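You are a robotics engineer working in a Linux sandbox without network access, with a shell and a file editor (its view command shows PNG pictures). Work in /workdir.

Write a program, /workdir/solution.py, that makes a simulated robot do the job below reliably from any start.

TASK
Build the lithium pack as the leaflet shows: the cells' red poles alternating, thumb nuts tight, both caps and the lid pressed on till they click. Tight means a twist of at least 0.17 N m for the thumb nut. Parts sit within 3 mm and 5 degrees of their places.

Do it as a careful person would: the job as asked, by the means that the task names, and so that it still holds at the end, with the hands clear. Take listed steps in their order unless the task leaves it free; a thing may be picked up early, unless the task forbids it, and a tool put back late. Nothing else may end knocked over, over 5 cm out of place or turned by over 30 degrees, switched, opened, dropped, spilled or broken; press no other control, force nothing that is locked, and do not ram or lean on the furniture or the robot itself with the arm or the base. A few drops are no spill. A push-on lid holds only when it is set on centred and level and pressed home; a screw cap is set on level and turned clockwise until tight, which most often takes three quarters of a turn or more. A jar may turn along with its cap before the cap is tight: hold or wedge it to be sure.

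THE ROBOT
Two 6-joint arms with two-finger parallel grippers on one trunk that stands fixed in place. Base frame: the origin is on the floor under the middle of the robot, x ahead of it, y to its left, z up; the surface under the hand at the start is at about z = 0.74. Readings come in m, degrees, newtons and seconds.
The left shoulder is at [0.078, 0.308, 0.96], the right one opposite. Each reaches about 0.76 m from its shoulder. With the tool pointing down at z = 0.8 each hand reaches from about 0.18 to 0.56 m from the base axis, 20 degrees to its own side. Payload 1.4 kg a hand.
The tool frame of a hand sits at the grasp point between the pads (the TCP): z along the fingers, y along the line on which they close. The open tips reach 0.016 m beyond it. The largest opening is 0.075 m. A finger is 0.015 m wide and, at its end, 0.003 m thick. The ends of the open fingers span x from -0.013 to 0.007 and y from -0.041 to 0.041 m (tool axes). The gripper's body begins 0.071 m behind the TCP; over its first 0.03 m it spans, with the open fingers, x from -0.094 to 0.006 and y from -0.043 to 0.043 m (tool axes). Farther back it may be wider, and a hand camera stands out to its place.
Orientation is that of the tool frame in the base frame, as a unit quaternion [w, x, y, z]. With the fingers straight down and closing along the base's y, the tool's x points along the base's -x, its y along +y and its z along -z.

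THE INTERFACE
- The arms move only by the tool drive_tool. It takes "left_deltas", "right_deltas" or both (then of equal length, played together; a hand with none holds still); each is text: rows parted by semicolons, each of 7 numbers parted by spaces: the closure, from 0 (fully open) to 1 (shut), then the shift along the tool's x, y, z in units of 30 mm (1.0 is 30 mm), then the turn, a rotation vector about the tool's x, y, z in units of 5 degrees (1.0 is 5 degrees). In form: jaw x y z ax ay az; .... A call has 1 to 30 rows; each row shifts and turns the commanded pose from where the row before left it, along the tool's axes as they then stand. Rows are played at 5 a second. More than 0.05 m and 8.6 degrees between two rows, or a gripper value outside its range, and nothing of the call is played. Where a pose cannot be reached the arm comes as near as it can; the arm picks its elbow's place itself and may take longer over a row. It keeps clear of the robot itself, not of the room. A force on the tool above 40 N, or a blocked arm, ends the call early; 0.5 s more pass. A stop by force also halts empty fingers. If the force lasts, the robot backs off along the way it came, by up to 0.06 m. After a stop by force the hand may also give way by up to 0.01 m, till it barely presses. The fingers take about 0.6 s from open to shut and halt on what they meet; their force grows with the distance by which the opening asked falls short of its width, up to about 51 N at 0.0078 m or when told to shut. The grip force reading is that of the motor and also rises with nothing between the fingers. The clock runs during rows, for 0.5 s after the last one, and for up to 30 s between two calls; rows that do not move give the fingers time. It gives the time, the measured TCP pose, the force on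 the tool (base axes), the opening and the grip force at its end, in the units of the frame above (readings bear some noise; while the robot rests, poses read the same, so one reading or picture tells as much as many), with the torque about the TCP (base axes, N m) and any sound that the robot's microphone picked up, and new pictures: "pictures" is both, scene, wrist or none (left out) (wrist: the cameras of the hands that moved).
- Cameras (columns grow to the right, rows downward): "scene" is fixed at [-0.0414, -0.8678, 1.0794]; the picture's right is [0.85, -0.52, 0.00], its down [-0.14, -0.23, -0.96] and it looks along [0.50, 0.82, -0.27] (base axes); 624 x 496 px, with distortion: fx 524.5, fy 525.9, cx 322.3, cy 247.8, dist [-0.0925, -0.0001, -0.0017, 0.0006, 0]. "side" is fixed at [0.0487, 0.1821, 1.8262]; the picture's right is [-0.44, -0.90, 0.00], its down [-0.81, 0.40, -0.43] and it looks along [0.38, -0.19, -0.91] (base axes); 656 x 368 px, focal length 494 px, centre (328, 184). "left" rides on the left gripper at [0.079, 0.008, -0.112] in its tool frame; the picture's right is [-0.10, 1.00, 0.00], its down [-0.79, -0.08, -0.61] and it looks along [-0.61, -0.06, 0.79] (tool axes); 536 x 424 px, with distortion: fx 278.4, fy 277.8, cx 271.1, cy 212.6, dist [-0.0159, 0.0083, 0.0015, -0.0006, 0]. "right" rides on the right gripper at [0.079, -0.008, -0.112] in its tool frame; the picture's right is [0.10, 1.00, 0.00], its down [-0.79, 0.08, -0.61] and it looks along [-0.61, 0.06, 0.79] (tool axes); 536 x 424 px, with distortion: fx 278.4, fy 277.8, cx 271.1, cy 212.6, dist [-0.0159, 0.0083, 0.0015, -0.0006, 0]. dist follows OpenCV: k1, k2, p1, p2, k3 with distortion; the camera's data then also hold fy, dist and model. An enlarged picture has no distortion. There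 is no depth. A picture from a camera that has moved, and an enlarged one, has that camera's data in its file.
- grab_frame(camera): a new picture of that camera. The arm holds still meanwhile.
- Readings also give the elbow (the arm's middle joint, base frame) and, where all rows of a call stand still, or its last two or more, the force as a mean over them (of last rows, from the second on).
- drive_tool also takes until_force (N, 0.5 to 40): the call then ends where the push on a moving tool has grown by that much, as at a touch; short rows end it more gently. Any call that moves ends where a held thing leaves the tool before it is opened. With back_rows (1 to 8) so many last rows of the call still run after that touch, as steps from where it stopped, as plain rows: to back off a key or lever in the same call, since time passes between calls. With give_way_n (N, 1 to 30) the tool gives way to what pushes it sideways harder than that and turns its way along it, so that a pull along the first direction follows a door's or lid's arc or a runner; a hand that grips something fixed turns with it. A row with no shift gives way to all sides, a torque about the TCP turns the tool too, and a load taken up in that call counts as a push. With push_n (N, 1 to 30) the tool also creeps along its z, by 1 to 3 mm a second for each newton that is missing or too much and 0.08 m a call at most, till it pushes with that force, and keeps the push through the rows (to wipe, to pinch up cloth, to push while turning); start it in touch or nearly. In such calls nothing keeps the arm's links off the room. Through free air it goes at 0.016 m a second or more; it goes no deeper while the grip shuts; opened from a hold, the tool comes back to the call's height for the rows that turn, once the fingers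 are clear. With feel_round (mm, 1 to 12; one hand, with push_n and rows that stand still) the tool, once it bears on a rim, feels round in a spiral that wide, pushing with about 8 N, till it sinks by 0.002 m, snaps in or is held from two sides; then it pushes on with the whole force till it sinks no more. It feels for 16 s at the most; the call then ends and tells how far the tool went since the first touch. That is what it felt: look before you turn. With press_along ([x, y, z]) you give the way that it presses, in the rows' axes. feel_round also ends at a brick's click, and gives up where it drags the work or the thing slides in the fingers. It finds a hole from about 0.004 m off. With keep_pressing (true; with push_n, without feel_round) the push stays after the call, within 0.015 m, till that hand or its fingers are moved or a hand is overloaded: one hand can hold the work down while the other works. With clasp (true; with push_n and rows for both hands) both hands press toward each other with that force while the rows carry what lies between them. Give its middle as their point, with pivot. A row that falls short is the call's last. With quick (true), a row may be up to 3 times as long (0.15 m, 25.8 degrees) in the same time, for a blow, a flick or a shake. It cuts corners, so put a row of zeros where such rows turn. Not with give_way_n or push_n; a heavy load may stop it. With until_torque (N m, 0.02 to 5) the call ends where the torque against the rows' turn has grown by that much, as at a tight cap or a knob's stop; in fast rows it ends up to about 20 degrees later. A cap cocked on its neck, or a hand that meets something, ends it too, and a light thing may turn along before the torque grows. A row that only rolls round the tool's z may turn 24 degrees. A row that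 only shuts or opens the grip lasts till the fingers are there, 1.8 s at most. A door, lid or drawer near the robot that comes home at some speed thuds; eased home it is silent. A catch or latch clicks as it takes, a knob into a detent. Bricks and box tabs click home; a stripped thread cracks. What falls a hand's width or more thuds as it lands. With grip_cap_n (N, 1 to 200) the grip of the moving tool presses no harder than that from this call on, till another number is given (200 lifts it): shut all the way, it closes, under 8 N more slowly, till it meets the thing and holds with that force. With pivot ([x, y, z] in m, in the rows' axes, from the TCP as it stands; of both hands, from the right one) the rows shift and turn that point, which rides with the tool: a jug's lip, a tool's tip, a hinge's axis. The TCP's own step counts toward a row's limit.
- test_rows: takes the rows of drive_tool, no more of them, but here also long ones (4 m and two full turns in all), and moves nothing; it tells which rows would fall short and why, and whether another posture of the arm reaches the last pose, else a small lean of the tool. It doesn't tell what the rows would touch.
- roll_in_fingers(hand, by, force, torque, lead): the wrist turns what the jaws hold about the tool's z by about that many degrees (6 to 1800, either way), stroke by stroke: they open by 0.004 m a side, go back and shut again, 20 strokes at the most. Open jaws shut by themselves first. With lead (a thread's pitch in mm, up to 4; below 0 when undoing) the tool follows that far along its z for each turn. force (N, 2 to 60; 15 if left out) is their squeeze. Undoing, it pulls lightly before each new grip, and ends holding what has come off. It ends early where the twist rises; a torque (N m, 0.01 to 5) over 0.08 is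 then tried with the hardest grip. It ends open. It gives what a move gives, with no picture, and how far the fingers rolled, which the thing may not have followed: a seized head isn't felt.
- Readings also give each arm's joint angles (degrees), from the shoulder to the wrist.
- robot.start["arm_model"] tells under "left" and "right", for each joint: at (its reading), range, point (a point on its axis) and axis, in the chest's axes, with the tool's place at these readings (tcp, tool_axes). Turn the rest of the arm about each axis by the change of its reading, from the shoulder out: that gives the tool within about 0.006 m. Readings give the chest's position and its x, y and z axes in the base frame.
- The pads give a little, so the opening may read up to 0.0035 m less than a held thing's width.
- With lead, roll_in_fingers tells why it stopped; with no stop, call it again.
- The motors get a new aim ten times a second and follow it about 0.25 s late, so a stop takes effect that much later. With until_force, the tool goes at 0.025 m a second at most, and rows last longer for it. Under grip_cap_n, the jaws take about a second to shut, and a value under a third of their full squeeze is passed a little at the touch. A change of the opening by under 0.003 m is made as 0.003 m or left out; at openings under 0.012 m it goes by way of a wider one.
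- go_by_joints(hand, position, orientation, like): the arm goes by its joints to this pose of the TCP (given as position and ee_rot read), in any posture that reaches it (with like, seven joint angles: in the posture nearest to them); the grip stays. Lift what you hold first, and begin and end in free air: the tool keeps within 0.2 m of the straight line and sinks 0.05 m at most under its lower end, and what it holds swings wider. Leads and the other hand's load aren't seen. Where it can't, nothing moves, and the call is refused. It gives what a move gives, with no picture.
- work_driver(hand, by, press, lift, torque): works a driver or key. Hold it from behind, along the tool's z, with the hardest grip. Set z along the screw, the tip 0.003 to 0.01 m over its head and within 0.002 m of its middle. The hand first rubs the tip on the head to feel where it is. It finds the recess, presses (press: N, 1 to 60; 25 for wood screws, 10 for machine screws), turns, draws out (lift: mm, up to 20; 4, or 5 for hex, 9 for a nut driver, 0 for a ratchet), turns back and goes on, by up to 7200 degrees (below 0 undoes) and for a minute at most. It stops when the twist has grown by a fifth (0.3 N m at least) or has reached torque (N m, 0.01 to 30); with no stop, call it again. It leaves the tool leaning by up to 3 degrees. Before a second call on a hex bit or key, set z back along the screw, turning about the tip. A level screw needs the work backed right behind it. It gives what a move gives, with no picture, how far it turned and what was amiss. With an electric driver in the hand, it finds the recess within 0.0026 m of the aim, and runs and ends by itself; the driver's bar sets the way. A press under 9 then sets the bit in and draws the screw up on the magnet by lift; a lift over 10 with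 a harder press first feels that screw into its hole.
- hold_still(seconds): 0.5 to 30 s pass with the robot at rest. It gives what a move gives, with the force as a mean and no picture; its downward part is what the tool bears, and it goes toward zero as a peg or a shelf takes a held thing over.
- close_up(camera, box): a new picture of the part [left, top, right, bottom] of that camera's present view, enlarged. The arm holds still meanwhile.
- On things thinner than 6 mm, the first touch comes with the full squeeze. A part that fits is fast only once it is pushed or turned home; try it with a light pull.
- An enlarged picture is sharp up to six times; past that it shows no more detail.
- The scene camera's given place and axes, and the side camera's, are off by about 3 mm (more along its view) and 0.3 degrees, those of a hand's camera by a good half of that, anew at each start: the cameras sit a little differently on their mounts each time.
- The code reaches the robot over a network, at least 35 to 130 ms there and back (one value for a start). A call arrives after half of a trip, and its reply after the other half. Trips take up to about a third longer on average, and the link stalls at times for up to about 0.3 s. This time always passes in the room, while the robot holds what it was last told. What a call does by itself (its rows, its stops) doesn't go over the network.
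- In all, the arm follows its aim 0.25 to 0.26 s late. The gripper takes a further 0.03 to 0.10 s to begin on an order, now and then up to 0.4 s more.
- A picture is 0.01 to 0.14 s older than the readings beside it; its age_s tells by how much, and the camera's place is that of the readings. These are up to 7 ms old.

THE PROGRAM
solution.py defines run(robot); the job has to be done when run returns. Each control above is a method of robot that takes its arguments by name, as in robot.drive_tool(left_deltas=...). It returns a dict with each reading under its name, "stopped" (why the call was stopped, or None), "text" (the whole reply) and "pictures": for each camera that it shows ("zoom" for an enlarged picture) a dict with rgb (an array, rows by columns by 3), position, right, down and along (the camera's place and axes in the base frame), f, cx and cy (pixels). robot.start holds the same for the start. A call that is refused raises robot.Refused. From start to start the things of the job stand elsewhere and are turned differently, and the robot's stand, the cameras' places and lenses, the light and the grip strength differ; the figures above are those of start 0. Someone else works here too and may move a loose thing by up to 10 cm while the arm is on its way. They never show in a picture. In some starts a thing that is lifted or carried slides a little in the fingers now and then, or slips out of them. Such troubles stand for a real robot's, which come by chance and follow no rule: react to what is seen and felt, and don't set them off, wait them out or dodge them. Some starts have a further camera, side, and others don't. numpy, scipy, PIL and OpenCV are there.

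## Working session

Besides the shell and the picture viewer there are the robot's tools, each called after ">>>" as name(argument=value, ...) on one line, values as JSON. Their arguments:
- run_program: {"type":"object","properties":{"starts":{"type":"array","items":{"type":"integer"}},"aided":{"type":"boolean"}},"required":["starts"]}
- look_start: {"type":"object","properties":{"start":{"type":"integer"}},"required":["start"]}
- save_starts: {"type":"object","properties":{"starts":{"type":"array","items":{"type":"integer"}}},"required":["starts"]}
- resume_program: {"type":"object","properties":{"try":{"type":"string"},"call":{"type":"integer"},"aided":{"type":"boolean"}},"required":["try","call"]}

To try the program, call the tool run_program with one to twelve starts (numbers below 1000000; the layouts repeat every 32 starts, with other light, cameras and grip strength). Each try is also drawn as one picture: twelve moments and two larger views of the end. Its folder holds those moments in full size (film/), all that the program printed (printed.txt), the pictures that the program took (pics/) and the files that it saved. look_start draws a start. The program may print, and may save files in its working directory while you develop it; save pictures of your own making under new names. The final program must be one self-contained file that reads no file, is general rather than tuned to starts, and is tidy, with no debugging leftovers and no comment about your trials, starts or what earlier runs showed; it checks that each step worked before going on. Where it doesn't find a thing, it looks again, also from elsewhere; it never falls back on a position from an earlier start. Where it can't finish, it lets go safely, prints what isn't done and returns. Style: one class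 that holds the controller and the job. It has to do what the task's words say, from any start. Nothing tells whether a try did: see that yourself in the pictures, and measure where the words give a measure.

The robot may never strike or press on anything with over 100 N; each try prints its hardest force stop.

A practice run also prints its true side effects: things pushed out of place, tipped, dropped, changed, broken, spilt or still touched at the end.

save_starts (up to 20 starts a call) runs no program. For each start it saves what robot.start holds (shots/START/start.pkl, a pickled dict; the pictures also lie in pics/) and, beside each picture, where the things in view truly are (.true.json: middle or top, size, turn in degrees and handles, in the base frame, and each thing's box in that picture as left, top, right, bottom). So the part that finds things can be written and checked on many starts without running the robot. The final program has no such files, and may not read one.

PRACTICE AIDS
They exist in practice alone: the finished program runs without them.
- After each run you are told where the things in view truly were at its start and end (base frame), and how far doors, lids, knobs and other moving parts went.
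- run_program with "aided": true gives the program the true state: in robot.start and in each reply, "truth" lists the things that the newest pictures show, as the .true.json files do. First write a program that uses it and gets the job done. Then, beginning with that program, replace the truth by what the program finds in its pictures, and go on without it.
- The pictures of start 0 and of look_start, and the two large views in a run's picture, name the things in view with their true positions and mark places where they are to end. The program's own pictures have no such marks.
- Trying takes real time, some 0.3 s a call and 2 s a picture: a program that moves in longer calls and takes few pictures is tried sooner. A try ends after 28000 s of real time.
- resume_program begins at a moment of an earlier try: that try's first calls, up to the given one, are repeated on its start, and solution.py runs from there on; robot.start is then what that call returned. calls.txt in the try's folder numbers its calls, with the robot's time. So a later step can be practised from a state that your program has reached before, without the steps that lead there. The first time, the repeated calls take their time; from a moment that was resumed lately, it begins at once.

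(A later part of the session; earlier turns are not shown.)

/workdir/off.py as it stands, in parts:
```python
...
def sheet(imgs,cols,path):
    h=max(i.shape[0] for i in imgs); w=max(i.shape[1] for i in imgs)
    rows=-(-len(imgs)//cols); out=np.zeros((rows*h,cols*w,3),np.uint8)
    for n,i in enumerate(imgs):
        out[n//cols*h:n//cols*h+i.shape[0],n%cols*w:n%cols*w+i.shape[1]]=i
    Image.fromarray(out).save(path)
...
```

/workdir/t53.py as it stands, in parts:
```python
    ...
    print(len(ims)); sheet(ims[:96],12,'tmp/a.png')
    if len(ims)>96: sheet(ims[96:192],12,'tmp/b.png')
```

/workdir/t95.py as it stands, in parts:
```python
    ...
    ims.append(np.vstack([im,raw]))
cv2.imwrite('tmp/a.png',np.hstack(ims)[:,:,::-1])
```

View /workdir/runs/040_start100/film.png

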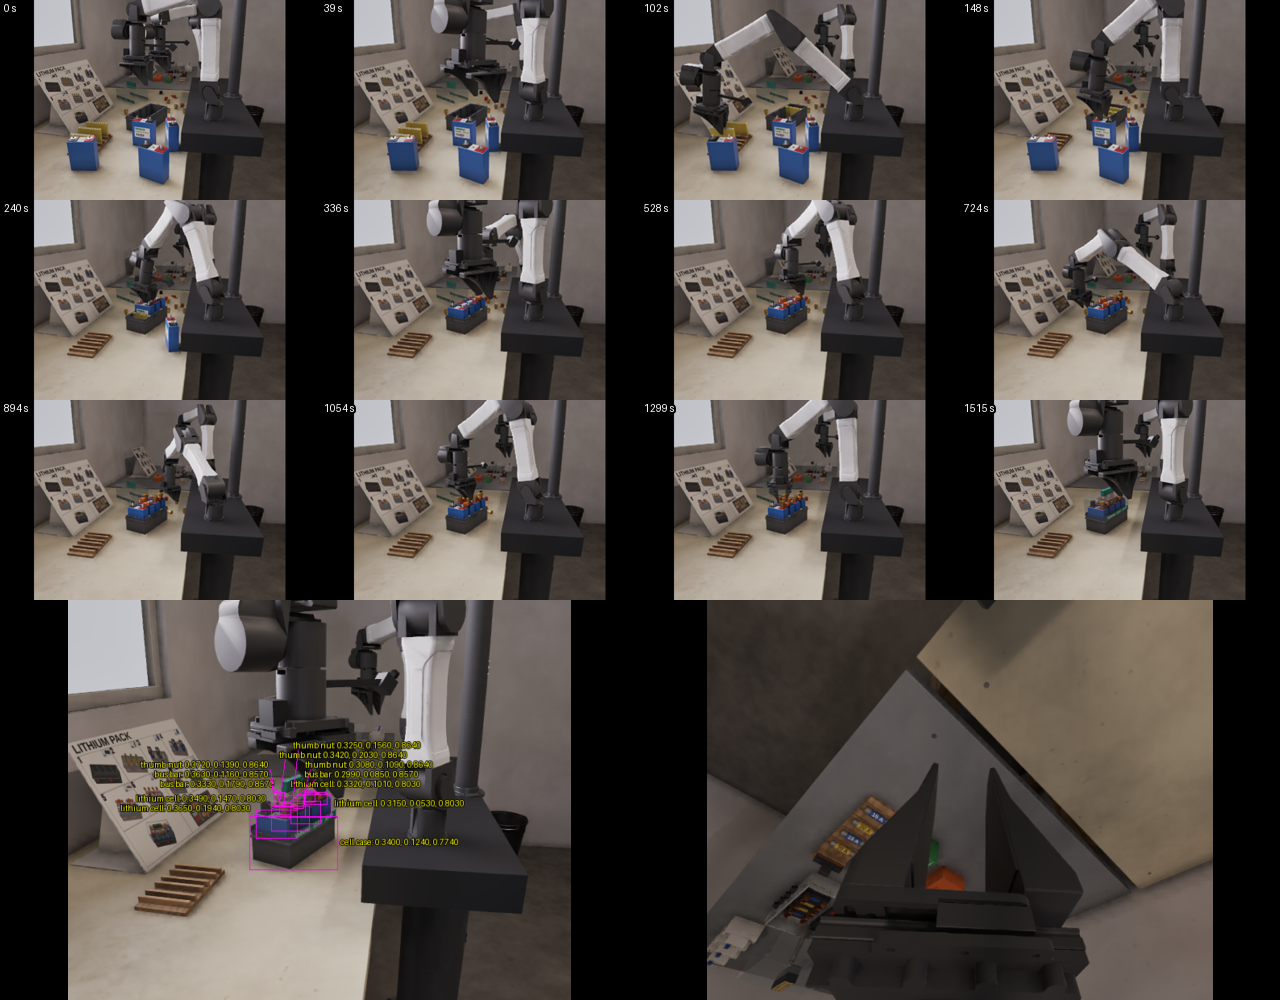

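```bash
cd /workdir && ls runs/040_start100/pics | tail -6; python3 - <<'E'
import glob,cv2,numpy as np
T=[]
for r in sorted(glob.glob('runs/040_*')):
    p=sorted([f for f in glob.glob(r+'/pics/*.png')+glob.glob(r+'/pics/*.jpg')],key=lambda f:int(f.split('/')[-1].split('_')[0]))
    im=cv2.imread(p[-1])[:330]; im=cv2.resize(im,None,fx=0.95,fy=0.95); cv2.putText(im,r[-3:]+' '+p[-1].split('/')[-1],(5,15),0,0.5,(0,255,255),1); T.append(im)
cv2.imwrite('tmp/a.png',np.vstack([np.hstack(T[i:i+3]) for i in range(0,12,3)]))
T=[]
for r in sorted(glob.glob('runs/040_*')):
    im=cv2.imread(sorted(glob.glob(r+'/film/*.png'))[-1]); T.append((r,im))
print([im.shape for r,im in T])
T=[cv2.putText(cv2.resize(im,(500,400)),r[-3:],(5,15),0,0.5,(0,255,255),1) for r,im in T]
cv2.imwrite('tmp/b.png',np.vstack([np.hstack(T[i:i+3]) for i in range(0,12,3)]))
E
```

```text
988_right.json
988_right.png
992_right.json
992_right.png
998_right.json
998_right.png
[(400, 640, 3), (400, 640, 3), (400, 640, 3), (400, 640, 3), (400, 640, 3), (400, 640, 3), (400, 640, 3), (400, 640, 3), (400, 640, 3), (400, 640, 3), (400, 640, 3), (400, 640, 3)]
```

View /workdir/tmp/a.png

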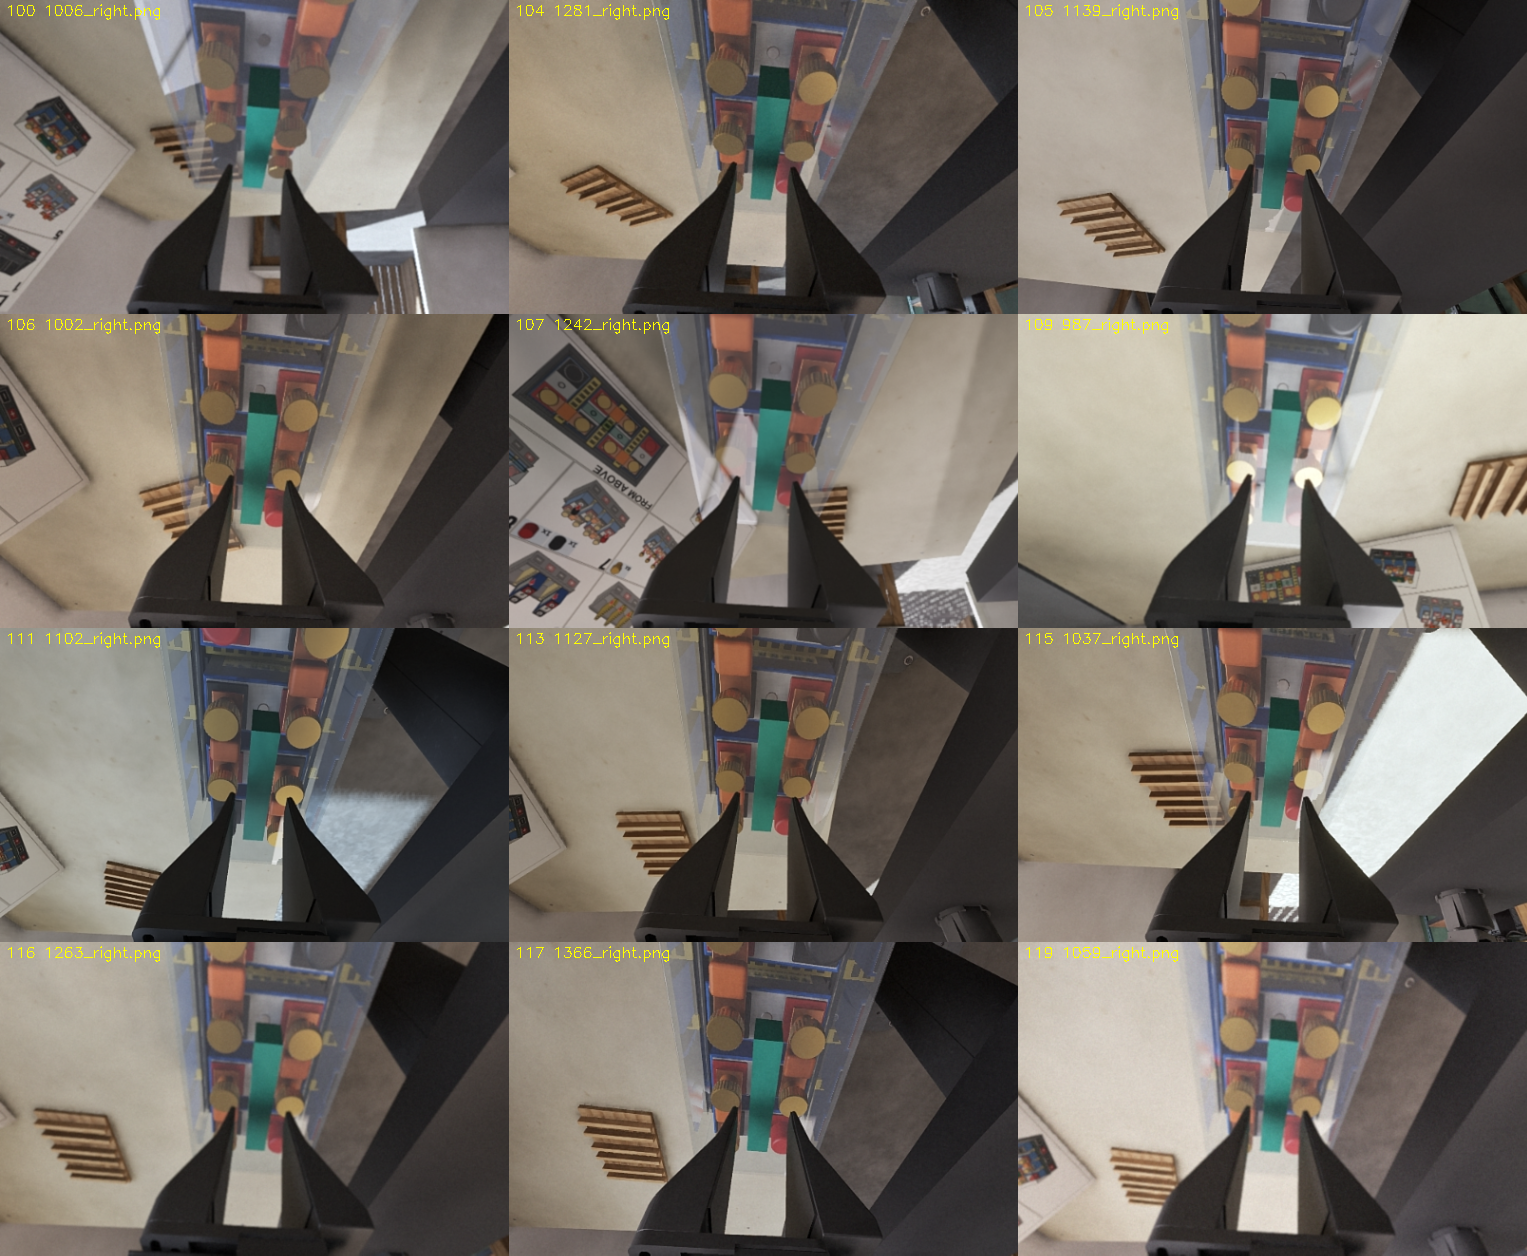

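View /workdir/tmp/b.png

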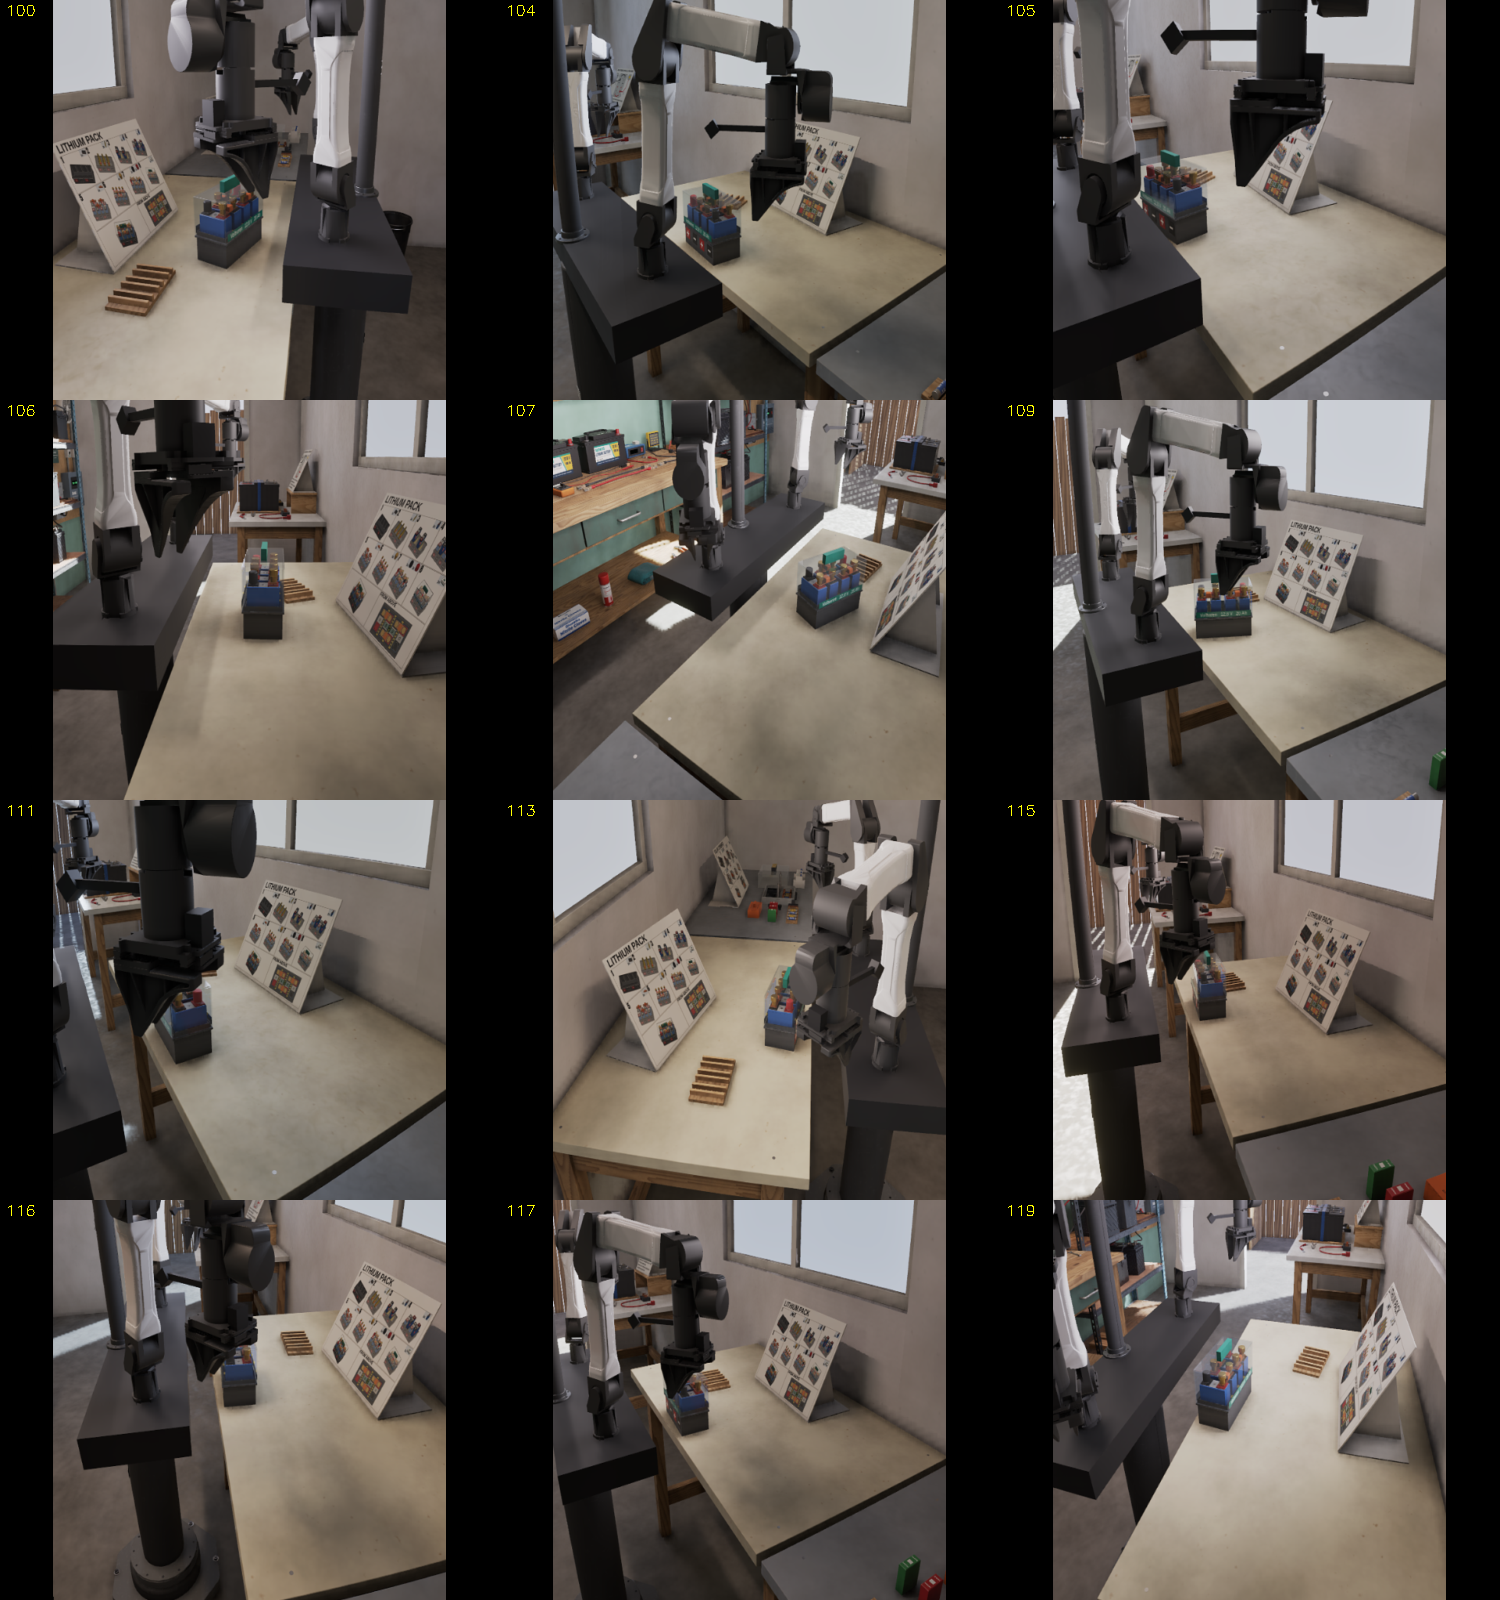

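```bash
cd /workdir && for r in runs/040_*; do echo "$r $(awk '{print $4}' $r/calls.txt | sort | uniq -c | tr '\n' ' ') close_ups at: $(grep close_up $r/calls.txt | awk '{printf "%s(%ss) ",$1,$2}') npics $(ls $r/pics/*.png | wc -l)"; done; cat runs/040_start100/pics/988_right.json | head -c 900; echo; awk 'NF>4' runs/040_*/calls.txt | head; for r in runs/039_*; do echo $r $(python3 - <<E
import re
L=open('$r/log.txt').read()
print(len(re.findall('TROUBLE',L)), re.findall('TROUBLE (.*)',L)[:8])
E
); done
```

```text
runs/040_start100       2 close_up     686 drive_tool      14 go_by_joints     244 grab_frame  close_ups at: 483(717.4s) 727(1176.0s)  npics 250
runs/040_start104       1 close_up     899 drive_tool      13 go_by_joints     306 grab_frame  close_ups at: 54(101.6s)  npics 311
runs/040_start105     798 drive_tool      12 go_by_joints     266 grab_frame  close_ups at:  npics 270
runs/040_start106     693 drive_tool      12 go_by_joints     236 grab_frame  close_ups at:  npics 240
runs/040_start107      24 close_up     864 drive_tool      13 go_by_joints     278 grab_frame  close_ups at: 243(321.4s) 247(331.4s) 261(360.1s) 265(370.4s) 278(392.8s) 282(404.6s) 295(424.9s) 299(433.5s) 312(452.1s) 316(460.6s) 329(487.5s) 333(495.3s) 344(515.7s) 348(524.8s) 359(542.4s) 363(550.2s) 374(569.0s) 378(578.8s) 389(598.8s) 393(608.0s) 405(628.6s) 419(647.4s) 988(1544.1s) 1012(1572.6s)  npics 306
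runs/040_start109     687 drive_tool      12 go_by_joints     230 grab_frame  close_ups at:  npics 234
runs/040_start111       1 close_up     762 drive_tool      14 go_by_joints     263 grab_frame  close_ups at: 284(437.1s)  npics 268
runs/040_start113       1 close_up     791 drive_tool      12 go_by_joints     262 grab_frame  close_ups at: 1016(1583.4s)  npics 267
runs/040_start115     724 drive_tool      12 go_by_joints     241 grab_frame  close_ups at:  npics 245
runs/040_start116       4 close_up     881 drive_tool      15 go_by_joints     300 grab_frame  close_ups at: 267(369.0s) 271(373.3s) 970(1461.6s) 1173(1749.7s)  npics 308
runs/040_start117       1 close_up     952 drive_tool      13 go_by_joints     337 grab_frame  close_ups at: 700(1000.7s)  npics 342
runs/040_start119     736 drive_tool      12 go_by_joints     250 grab_frame  close_ups at:  npics 254
{"position": [0.3014, 0.0017, 1.061], "right": [-0.9667, 0.2518, -0.0463], "down": [0.0515, 0.3682, 0.9283], "along": [0.2507, 0.895, -0.369], "f": 278.4, "cx": 271.1, "cy": 212.6, "fy": 277.8, "dist": [-0.0159, 0.0083, 0.0015, -0.0006, 0], "model": "radial", "age_s": 0.025}
runs/039_start65 5 ['the nut is not where it should be', 'the nut is not where it should be', 'the nut is not where it should be', 'things have moved round the nut', 'the nut is not where it should be']
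runs/039_start66 0 []
runs/039_start67 0 []
runs/039_start68 0 []
runs/039_start70 0 []
runs/039_start73 1 ['stopped in row 4 (right hand): the held thing left the tool; the commanded pose is now the measured one']
runs/039_start75 2 ['the bar is not where it should be', 'the nut is not where it should be']
runs/039_start76 0 []
runs/039_start80 2 ['stopped in row 7 (right hand): the held thing left the tool; the commanded pose is now the measured one', 'stopped in row 5 (right hand): the held thing left the tool; the commanded pose is now the measured one']
runs/039_start82 1 ['things have moved round the nut']
runs/039_start86 0 []
runs/039_start93 0 []
```

```bash
cd /workdir && cat > sheet.py <<'E'
"""python3 sheet.py RUN from to [step] [cols] [scale]: montage of a run's pictures -> tmp/a.png"""
import sys,glob,cv2,numpy as np
r,a,b=sys.argv[1],int(sys.argv[2]),int(sys.argv[3]); step,cols,sc=(list(map(float,sys.argv[4:]))+[1,5,0.6][len(sys.argv)-4:])[:3]; step=int(step); cols=int(cols)
n=lambda f:int(f.split('/')[-1].split('_')[0])
P=[f for f in sorted(glob.glob(f'runs/{r}/pics/*.png'),key=n) if a<=n(f)<=b][::step]
T=[]
for f in P:
    im=cv2.resize(cv2.resize(cv2.imread(f),(536,424))[:340],None,fx=sc,fy=sc,interpolation=cv2.INTER_AREA); cv2.putText(im,f.split('/')[-1][:-4],(3,12),0,0.45,(0,255,255),1); T.append(im)
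T+=[0*T[0]]*(-len(T)%cols)
cv2.imwrite('tmp/a.png',np.vstack([np.hstack(T[i:i+cols]) for i in range(0,len(T),cols)]))
print(len(P))
E
ls runs/040_start107/pics/*zoom*.png | sed 's/.*\///' | tr '\n' ' '; python3 sheet.py 040_start107 215 310
```

```text
1049_zoom.png 1073_zoom.png 275_zoom.png 279_zoom.png 295_zoom.png 299_zoom.png 313_zoom.png 318_zoom.png 331_zoom.png 336_zoom.png 350_zoom.png 354_zoom.png 368_zoom.png 372_zoom.png 384_zoom.png 388_zoom.png 400_zoom.png 404_zoom.png 416_zoom.png 420_zoom.png 432_zoom.png 436_zoom.png 449_zoom.png 463_zoom.png 24
```

View /workdir/tmp/a.png

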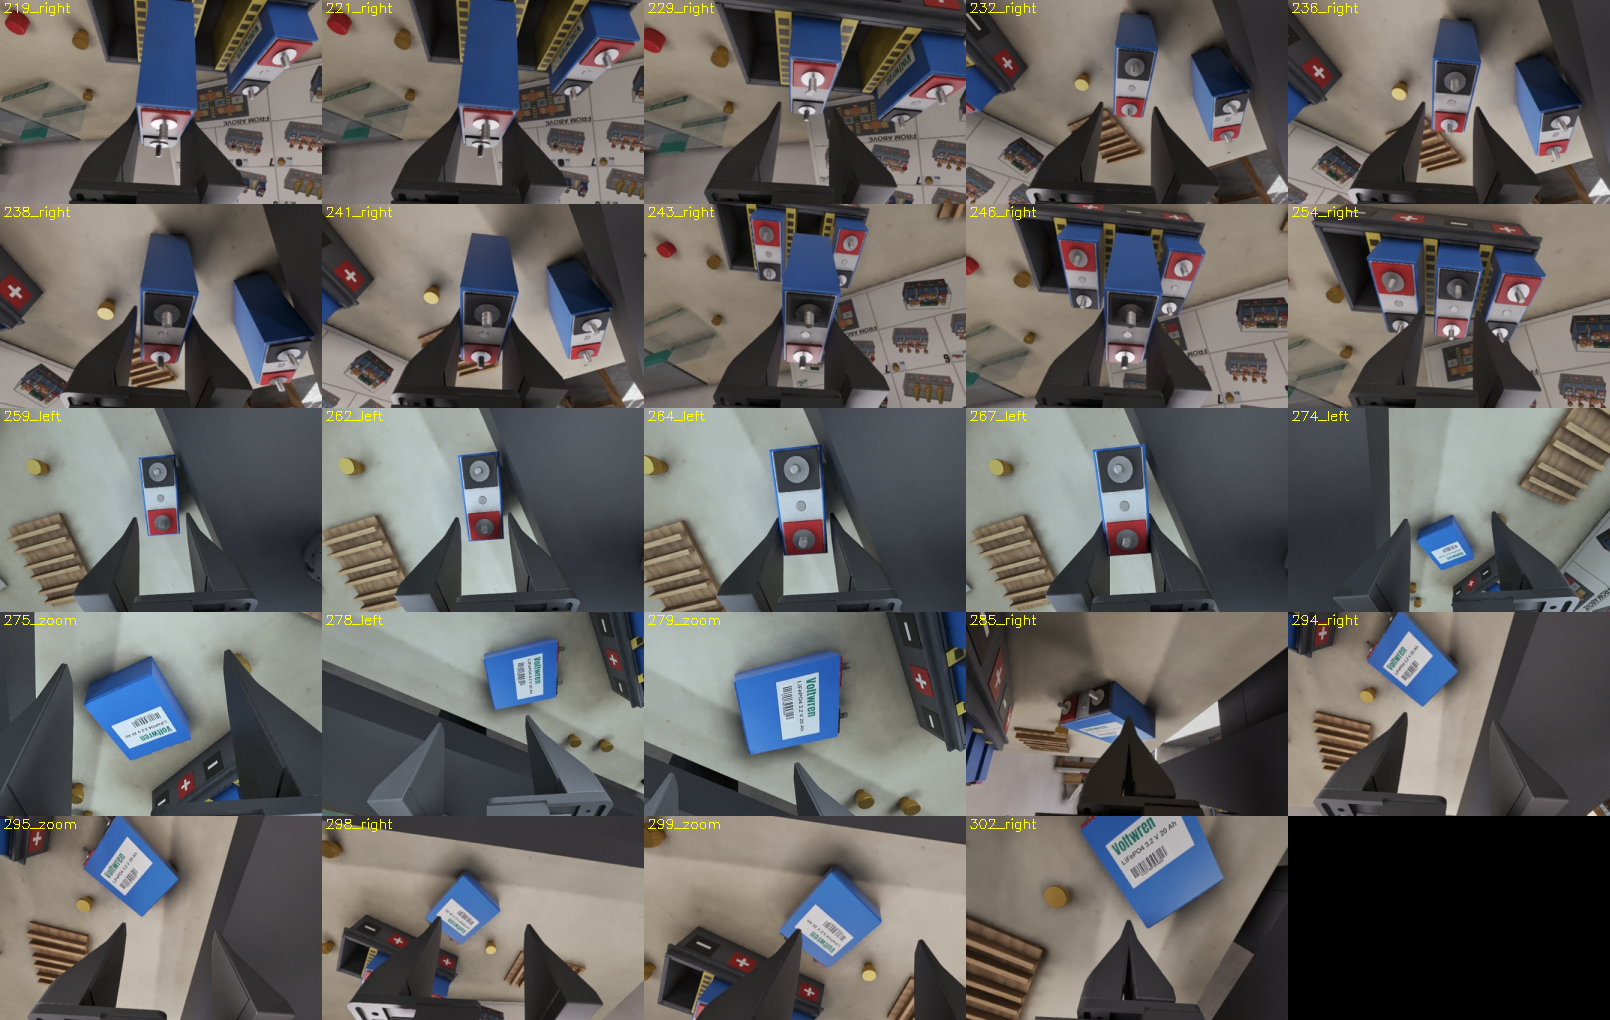

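```bash
cd /workdir && python3 sheet.py 040_start107 303 490 1 7 0.45
```

```text
55
```

View /workdir/tmp/a.png

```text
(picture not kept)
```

```bash
cd /workdir && cat src/75_plan.py
```

```text
    # ------------------------------------------------------------ planning

    def ease(self, hand, kind, poses, seated=False):
        """The cost of each turn and grasp on a kind at each pose; infinite where the arm cannot lift it there."""
        grip, screwing = GRIPS[kind], kind == "nut" and seated
        tools, balls = poses[..., None, None, :, :] @ grip.turns[:, None] @ grip.poses, hand_balls(opening_for(kind, grip.widths.max()))
        tilts, costs = np.arccos(np.clip(-tools[..., 2, 2], -1, 1)) / DEG, np.full(tools.shape[:-2], np.inf)
        fair = (tilts < (5 if screwing else 62)) & (grip.hinged == (lies_flat(poses) & (kind == "cell"))[..., None, None])
        fair[fair] = (tools[fair][:, 2] @ np.c_[balls[:, :3], np.ones(len(balls))].T - balls[:, 3]).min(1) > TABLE
        if fair.any():
            tools = tools[fair]
            outward = (tools[:, :3, 3] - hand.base) * [1, 1, 0]
            tools = rigid(outward * (4 + grip.weight / 2) * MM / norm(outward, axis=1)[:, None]) @ tools
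            poses = [tools, raised(tools, grip.rise if seated else grip.bite + LIFT)]
            joints = self.reach(hand, np.array(poses + [tools @ planar(0, 0, 0, turn * DEG) for turn in (-45, 45) * screwing]))
            spare, stretch = leeway(joints).min(0), np.maximum(0, -joints[..., 2].min(0) / (15 * DEG) - 2.4)
            effort = (tilts[fair] / 20)**4 + 3 * stretch**2 if seated else (tilts[fair] / 30)**2 + stretch**2
            costs[fair] = np.where(spare > 2 * DEG, effort + 2 * np.maximum(0, 1 - spare / (12 * DEG)), np.inf)
        return costs + grip.costs

    def options(self, hand, thing, pose, seated=False, skew=np.eye(4), skip=(), extra=()):
        """Like ease, for one pose, and with what stands round it.  A grasp that was tried there before costs more."""
        grip, costs = GRIPS[thing.kind], self.ease(hand, thing.kind, pose @ skew, seated)
        costs[:, grip.hanging & (seated or twist(skew).any())] = np.inf
        for width in set(grip.widths):
            turn, grasp = np.nonzero(np.isfinite(costs) & (grip.widths == width))
            if len(turn):
                tools = pose @ skew @ grip.turns[turn] @ grip.poses[grasp]
                gaps = self.room(hand, tools, hand_balls(opening_for(thing.kind, width, skew)), (thing, *skip), extra)
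                sight = self.clearance(tools, SIGHT, (thing, *skip), extra)
                tries = sum(abs((tools - tool) * [1, 1, 1, 25]).max((1, 2)) < 0.3 for tool in self.tried)
                costs[turn, grasp] += np.where(gaps > (0 if seated else 2 * MM),
                                               3 * np.maximum(0, 1 - gaps / 0.008) + 8 * (sight < 0) + 2 * tries, np.inf)
        return costs

    def takes(self, thing, skip=(), extra=()):
        """Each hand's costs of taking a thing, with the least skew that brings it into reach."""
        grip = GRIPS[thing.kind]
        if thing.parent in self.hands:
            return [np.where((hand is thing.parent) & (np.arange(len(grip.poses)) == thing.grasp), 0, np.inf)[None] for hand in self.hands], np.eye(4)
        found = []
        for skew in grip.skews if thing.parent is None and thing.pose[2, 2] > 0.9 else grip.skews[:1]:
            costs = [self.options(hand, thing, self.world(thing), thing.parent is self.case, skew, skip, extra) for hand in self.hands]
            found.append((np.min(costs) + 20 * norm(twist(skew)[3:] * [2, 2, 1]), costs, skew))
            if np.isfinite(found[0][0]):
                break
        return min(found, key=lambda option: option[0])[1:]

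    def goal(self, seat):
        """A seat's pose in the case; small parts go where the cells' studs really are."""
        if seat.kind not in SMALL:
            return seat.pose
        studs = np.vstack([apply(other.part.pose, STUDS) for other in self.seats if other.kind == "cell"])
        holes = apply(seat.pose, np.outer((-0.025, 0.025) if seat.kind == "bar" else (0,), X))
        studs = studs[norm(holes[:, None] - studs, axis=2).argmin(1)]
        x, y, _ = studs[-1] - studs[0]
        return planar(*studs.mean(0)[:2], seat.pose[2, 3], np.arctan2(y, x))

    @staticmethod
    def transfer(hand, thing, takes, puts, spot=None, skew=np.eye(4)):
        """The cheapest way of carrying a thing in one grasp, from the costs of taking and of putting it."""
        grip, costs = GRIPS[thing.kind], takes.min(0) + puts.min(0)
        grasp = costs.argmin()
        take, put = (grip.turns[end[:, grasp].argmin()] @ grip.poses[grasp] for end in (takes, puts))
        return Record(cost=costs[grasp], hand=hand, thing=thing, spot=spot, skew=skew, grasp=grasp, take=take, put=put)

    def on_table(self, kind, poses):
        middle, edges = footprint(kind, poses)
        return ((middle - abs(edges).sum(-1) > self.table[0]) & (middle + abs(edges).sum(-1) < self.table[1])).all(-1)

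    def free_spots(self, thing, keep_off):
        """Poses for a thing on the bare table; for one that is not upright, in all its rests."""
        grip, dice = GRIPS[thing.kind], self.dice
        rests = grip.rests[:1 if self.world(thing)[2, 2] > 0.9 else None]
        spots = planar(*dice.uniform(*self.table, (20000, 2)).T, TABLE, dice.uniform(-np.pi, np.pi, 20000)) @ dice.choice(rests, 20000)
        spots = spots[self.on_table(thing.kind, spots)]
        for kind, pose, margin in [*keep_off, *((t.kind, self.world(t), 0.065 if t is self.case else 0.022) for t in self.others(thing))]:
            spots = spots[apart(thing.kind, spots, kind, pose) > margin]
        return spots[:30000 * len(rests) // len(grip.turns) // len(grip.poses)]

    def uprising(self, cell):
        """A move that hinges a flat cell up on its bottom edge, which may slide along.  The tool turns with it as far as it can."""
        grip, start, angles = GRIPS["cell"], cell.pose, np.linspace(0, 86, 12) * DEG
        along, moves = start[:3, 2] * [1, 1, 0], []
        edge, turns = rigid(start[:3, 3] - 0.018 * Z), np.outer(angles, np.cross(along, Z))
        for hand, slide in product(self.hands, (0, 0.02, 0.04, 0.06, 0.09, 0.13)):
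            poses = rigid(np.outer(np.minimum(angles / 0.8, 1), slide * along)) @ edge @ rigid(turn=turns) @ inv(edge) @ start
            crowding = sum(apart("cell", poses[-1], other.kind, self.world(other)) < 0.003 for other in self.others(cell))
            studs, costs = apply(poses, 0.11 * Z[None])[:, 0], self.options(hand, cell, start)[0]
            for grasp, share in product(np.flatnonzero(np.isfinite(costs)), (1, 0.85, 0.7, 0.55)):
                tools = rigid(studs, share * turns) @ rigid(-studs[0]) @ start @ grip.poses[grasp]
                if leeway(self.reach(hand, tools)).min() > 0 and self.room(hand, tools, hand_balls(WIDEST), [cell]).min() > 0:
                    moves.append(Record(cost=costs[grasp] + RELAY + 20 * (crowding + 1 - share + abs(slide - 0.02)), hand=hand, thing=cell,
                                        spot=poses[-1], skew=np.eye(4), grasp=grasp, take=grip.poses[grasp], tools=tools))
        return min(moves, key=by_cost, default=Record(cost=np.inf))

    def relay(self, thing, onward=None, keep_off=()):
        """A transfer to a free spot from which the thing can be taken on, at the onward costs by hand and grasp.

        A thing that is toppled or far off may need further relays."""
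        if thing.kind == "cell" and lies_flat(self.world(thing)):
            return self.uprising(thing)
        grip, start, spots = GRIPS[thing.kind], self.world(thing), self.free_spots(thing, keep_off)
        onward = [costs.min(0) for costs in onward] if onward else [np.where(grip.poses[:, 2, 2] < -0.8, 0, np.inf)] * 2
        takes, skew = self.takes(thing)
        if np.isinf(takes).all() or not len(spots):
            return Record(cost=np.inf)

        def cheapest(theres, ends):
            return np.min([(there + end).min(-1) for there, end in zip(theres, ends)], 0)

        easy = [self.ease(hand, thing.kind, spots).min(1) for hand in self.hands]
        for _ in range(2):
            further = 2 * RELAY + cheapest(easy, onward)[:, None]
            onward = [np.minimum(end, (there + further).min(0)) for there, end in zip(easy, onward)]
        detour, moves = RELAY + 8 * norm(spots[:, :3, 3] - start[:3, 3], axis=1), []
        costs = cheapest(easy, [take.min(0) for take in takes]) + cheapest(easy, onward) + detour
        for k in costs.argsort()[:min(12, np.isfinite(costs).sum())]:
            there = [self.options(hand, thing, spots[k]) for hand in self.hands]
            moves.append(min((self.transfer(hand, thing, *ends, spots[k], skew) for hand, *ends in zip(self.hands, takes, there)), key=by_cost))
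            moves[-1].cost += cheapest([costs.min(0) for costs in there], onward) + detour[k]
        return min(moves, key=by_cost, default=Record(cost=np.inf))

    def plan_shove(self, thing):
        """A push with the shut fingertips that brings a thing out into the open.  It swings away from the line of the push."""
        start, dice, balls = self.world(thing), self.dice, hand_balls(0)
        middle, edges = footprint(thing.kind, start)
        sides = edges.T[np.argsort(-norm(edges, axis=0))[:2]]
        out, along = np.moveaxis(dice.choice([sides, -sides, sides[::-1], -sides[::-1]], 4000), 1, 0)
        aside, slant, length, yaw, tilt = dice.uniform((-0.8, -0.5, 0.03, -np.pi, -0.3), (0.8, 0.5, 0.13, np.pi, 0.7), (4000, 5)).T[..., None]
        lines = planar(*(middle + out + aside * along).T[..., None], TABLE + 0.006, np.arctan2(-out[:, 1:], -out[:, :1]) + slant)
        ahead, abeam = (inv(lines) @ np.r_[middle, 0, 1]).T[:2, 0, :, None]
        ways, lever, bearing = length * np.linspace(0, 1, 7), np.hypot(ahead, abeam), np.arctan2(abeam, ahead)
        swings = 2 * np.arctan(np.tan(bearing / 2) * np.exp(ways * lever / (lever**2 + 0.3 * np.square(edges).sum()))) - bearing
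        poses = lines @ planar(ways, 0, 0, swings) @ inv(lines) @ start
        tools = lines @ planar(ways * (1 + 0.02 / length) - 0.014, 0, 0, yaw + 0 * ways) @ rigid(turn=-tilt[..., None] * Y) @ DOWN @ rigid(-0.016 * Z)
        gaps = np.array([apart(thing.kind, poses, other.kind, self.world(other)) for other in self.others(thing)])
        fair = (gaps >= np.minimum(0.01, gaps[..., :1] - MM)).all((0, 2)) & self.on_table(thing.kind, poses[:, -1]) & (abs(swings[:, -1]) < 1)
        tops = apply(poses[:, -1], BOUNDS[thing.kind][1:] * Z)[:, 0]
        costs = 40 * abs(tops[:, 0] - 0.42) - 30 * np.minimum(gaps[..., -1], 0.09).min(0) + dice.uniform(0, 2, 4000)
        moves = []
        for k, hand in product(np.flatnonzero(fair)[costs[fair].argsort()], self.hands):
            way = np.r_[raised(tools[k, :1], 0.04), tools[k]]
            if (len(moves) < 40 and leeway(self.reach(hand, way)).min() > 3 * DEG and self.room(hand, way[:2], balls).min() > 2 * MM
                    and self.room(hand, way, balls, [thing]).min() > 2 * MM):
                ends = [min(12, *(self.options(either, thing, pose).min() for either in self.hands)) for pose in poses[k, [4, 6]]]
                moves.append(Record(cost=costs[k] + np.mean(ends), hand=hand, thing=thing, spot=poses[k, -1], tools=inv(start) @ tools[k]))
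        return min(moves, key=by_cost, default=Record(cost=np.inf))

    def plan_roll(self, lid):
        """A stroke of the shut fingertips on a tipped lid's upper wall, which rolls it back onto its rim."""
        spot, balls, moves = lid.pose @ planar(0, -0.0535), hand_balls(0), []
        if spot[0, 3] < self.table[0, 0] + 0.02 or any(apart("lid", spot, t.kind, t.pose) < -0.02 for t in self.others(lid) if not t.parent):
            return Record(cost=np.inf)
        poses = lid.pose @ rigid(turn=np.outer(np.r_[0, 0:57:7, 56, 56] * DEG, X))
        pressed = np.outer(np.r_[-8, 14:23, -55, -65] * MM, Z)
        for hand, along, yaw, tilt in product(self.hands, (0, -0.05, 0.05), np.arange(12) * 30 * DEG, (0, 0.35, 0.7)):
            tips = poses @ rigid((along, 0.022, 0.107) - pressed)
            tools = rigid(tips[:, :3, 3], yaw * Z) @ rigid(turn=-tilt * Y) @ DOWN @ rigid(-0.016 * Z)
            beside = lid.pose @ rigid(np.maximum(pressed, 0)) @ inv(poses) @ tools
            if (leeway(self.reach(hand, tools)).min() > 5 * DEG and self.room(hand, tools, balls, [lid]).min() > 5 * MM
                    and self.clearance(beside, balls[balls[:, 2] < -0.02]).min() > 0):
                moves.append(Record(cost=3 * tilt + 20 * abs(along) + self.dice.uniform(), hand=hand, thing=lid, spot=spot,
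                                    tools=inv(lid.pose) @ tools))
        return min(moves, key=by_cost, default=Record(cost=np.inf))

    def loose(self, kind=None):
        return [t for t in self.others() if t.kind in GRIPS and t is not self.case and kind in (None, t.kind)
                and not any(seat.part is t and seat.done for seat in self.seats)]

    def hinders(self, other, part):
        """Whether there would be more grasps on a part without another thing."""
        return np.isfinite(self.takes(part, [other])[0]).any(1).sum() > np.isfinite(self.takes(part)[0]).any(1).sum()

    def make_way(self, other, part):
        """A transfer that takes another thing well away from a part and from the arm's way to it."""
        start = self.world(part)
        inward = min(((hand.base - start[:3, 3]) * [1, 1, 0] for hand in self.hands), key=norm)
        for margin in np.multiply((1, 0.7, 0.45), 0.055 + BOUNDS[other.kind][1, 2]):
            move = self.relay(other, keep_off=[(part.kind, rigid(share * inward) @ start, margin) for share in (0, 0.15, 0.3)])
            if np.isfinite(move.cost):
                break
        return move

    def plan(self, seat):
        """The next transfer towards filling a seat: straight to it, by way of the table, or of a thing that is in the way.

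        A part that lies on the pack goes first."""
        astray = [part for part in self.loose(seat.kind) if apart(part.kind, self.world(part), "case", self.case.pose) < -5 * MM]
        parts = [seat.part] if seat.part else astray or self.loose(seat.kind)
        if not parts:
            return None
        puts = [self.options(hand, parts[0], self.case.pose @ self.goal(seat), True) for hand in self.hands]
        moves = [self.transfer(hand, part, self.options(hand, part, self.world(part), part.parent is self.case), put)
                 for part in parts for hand, put in zip(self.hands, puts)]
        if seat.part:
            return min((move for move in moves if np.isfinite(move.cost)), key=by_cost, default=None)
        if min(map(by_cost, moves)) > RELAY + 5:
            moves += [self.relay(part, puts) for part in parts]
        for part, other in product(parts, self.loose()):
            if np.isinf(min(map(by_cost, moves))) and other.parent is None and other is not part and self.hinders(other, part):
                moves.append(self.make_way(other, part))
        best = min(moves, key=by_cost)
        return best if np.isfinite(best.cost) else None

    def convenience(self, poses, margin):
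        """What it costs to build the pack with the case at each of these poses, or by a margin farther off."""
        total, radii, left = 0, np.arange(0.15, 0.72, 0.0075), self.hands[0]
        for kind in dict.fromkeys(seat.kind for seat in self.seats if not seat.done):
            seats, yaws = [seat for seat in self.seats if seat.kind == kind], np.arange(0, 360 / len(GRIPS[kind].turns), 7.5) * DEG
            grid = planar(left.base[0] + radii[:, None], left.base[1], TABLE + seats[0].pose[2, 3], yaws + 0 * radii[:, None])
            table = np.minimum([self.ease(left, kind, row, True).min((1, 2)) for row in grid], 100)
            far = [np.mean([np.isinf(self.ease(hand, kind, self.world(part))).all() for part in self.loose(kind)] or [0]) for hand in self.hands]
            for seat in seats:
                goals, costs = poses @ seat.pose, []
                for hand, share in zip(self.hands, far):
                    x, y = (goals[:, :2, 3] - hand.base[:2]).T
                    rows = np.minimum(np.searchsorted(radii, np.hypot(x, y) + margin), len(radii) - 1)
                    columns = (heading(goals) - np.arctan2(y, x)) // (7.5 * DEG) + [[0], [1]]
                    costs.append(table[rows, columns.astype(int) % len(yaws)].max(0) + RELAY * share)
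                total += np.min(costs, 0) * (not seat.done)
        return total

    def plan_case(self):
        """A slide of the case to where the hands reach all its seats, with what stands in its way; None if it may stay."""
        start, shares = self.case.pose, np.linspace(0, 1, 9)
        steps = np.array(list(product(np.arange(-14, 5) * 0.015, np.arange(-20, 21) * 0.015, np.arange(-12, 13) * 7.5 * DEG)))
        poses = planar(*(start[:2, 3] + steps[:, :2]).T, start[2, 3], heading(start) + steps[:, 2])
        fitting = self.on_table("case", poses) & steps.any(1)
        steps, poses = steps[fitting], poses[fitting]
        stay, *costs = self.convenience(np.r_[[start], poses], np.r_[0.002, np.full(len(poses), 0.010)])
        costs = np.array(costs) + 2 * RELAY + 60 * norm(steps[:, :2], axis=1) + 6 * abs(steps[:, 2])
        ways = np.array([start[0, 3], start[1, 3], heading(start)]) + steps[:, None] * shares[:, None]
        ways = planar(ways[..., 0], ways[..., 1], start[2, 3], ways[..., 2])
        standing = [thing for thing in self.others(self.case) if thing.parent is None]
        gaps = np.array([apart("case", ways, thing.kind, thing.pose) for thing in standing])
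        blocking = (gaps[..., 1:] < np.minimum(0.015, gaps[..., :1] - MM)).any(2) | (gaps[..., -1] < np.minimum(0.025, gaps[..., 0] - MM))
        costs += np.array([{"rack": 1000, "lid": 2 * RELAY}.get(thing.kind, RELAY) for thing in standing]) @ blocking
        takes = [self.options(hand, self.case, start) for hand in self.hands]
        for k in costs.argsort()[:min(200, (costs < stay).sum())]:
            along = [take + self.ease(hand, "case", ways[k]).max(0) for hand, take in zip(self.hands, takes)]
            move = min((self.transfer(hand, self.case, both, both, ways[k]) for hand, both in zip(self.hands, along)), key=by_cost)
            if np.isfinite(move.cost):
                move.blockers = [thing for thing, blocks in zip(standing, blocking[:, k]) if blocks]
                return move
        return None
```

```bash
cd /workdir && cat > sheet2.py <<'E'
"""pictures round the first close-up of each episode"""
import sys,glob,cv2,numpy as np
n=lambda f:int(f.split('/')[-1].split('_')[0])
rows=[]
for r in sys.argv[1:]:
    P=sorted(glob.glob(f'runs/{r}/pics/*.png'),key=n); last=-99
    for i,f in enumerate(P):
        if 'zoom' in f:
            if i-last>8:
                T=[]
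                for g in P[i-5:i+1]:
                    im=cv2.resize(cv2.resize(cv2.imread(g),(536,424))[:340],None,fx=.52,fy=.52,interpolation=cv2.INTER_AREA); cv2.putText(im,r[-3:]+' '+g.split('/')[-1][:-4],(3,12),0,0.45,(0,255,255),1); T.append(im)
                rows.append(np.hstack(T))
            last=i
cv2.imwrite('tmp/a.png',np.vstack(rows)); print(len(rows))
E
python3 sheet2.py 040_start{100,104,107,111,113,116,117}
```

```text
12
```

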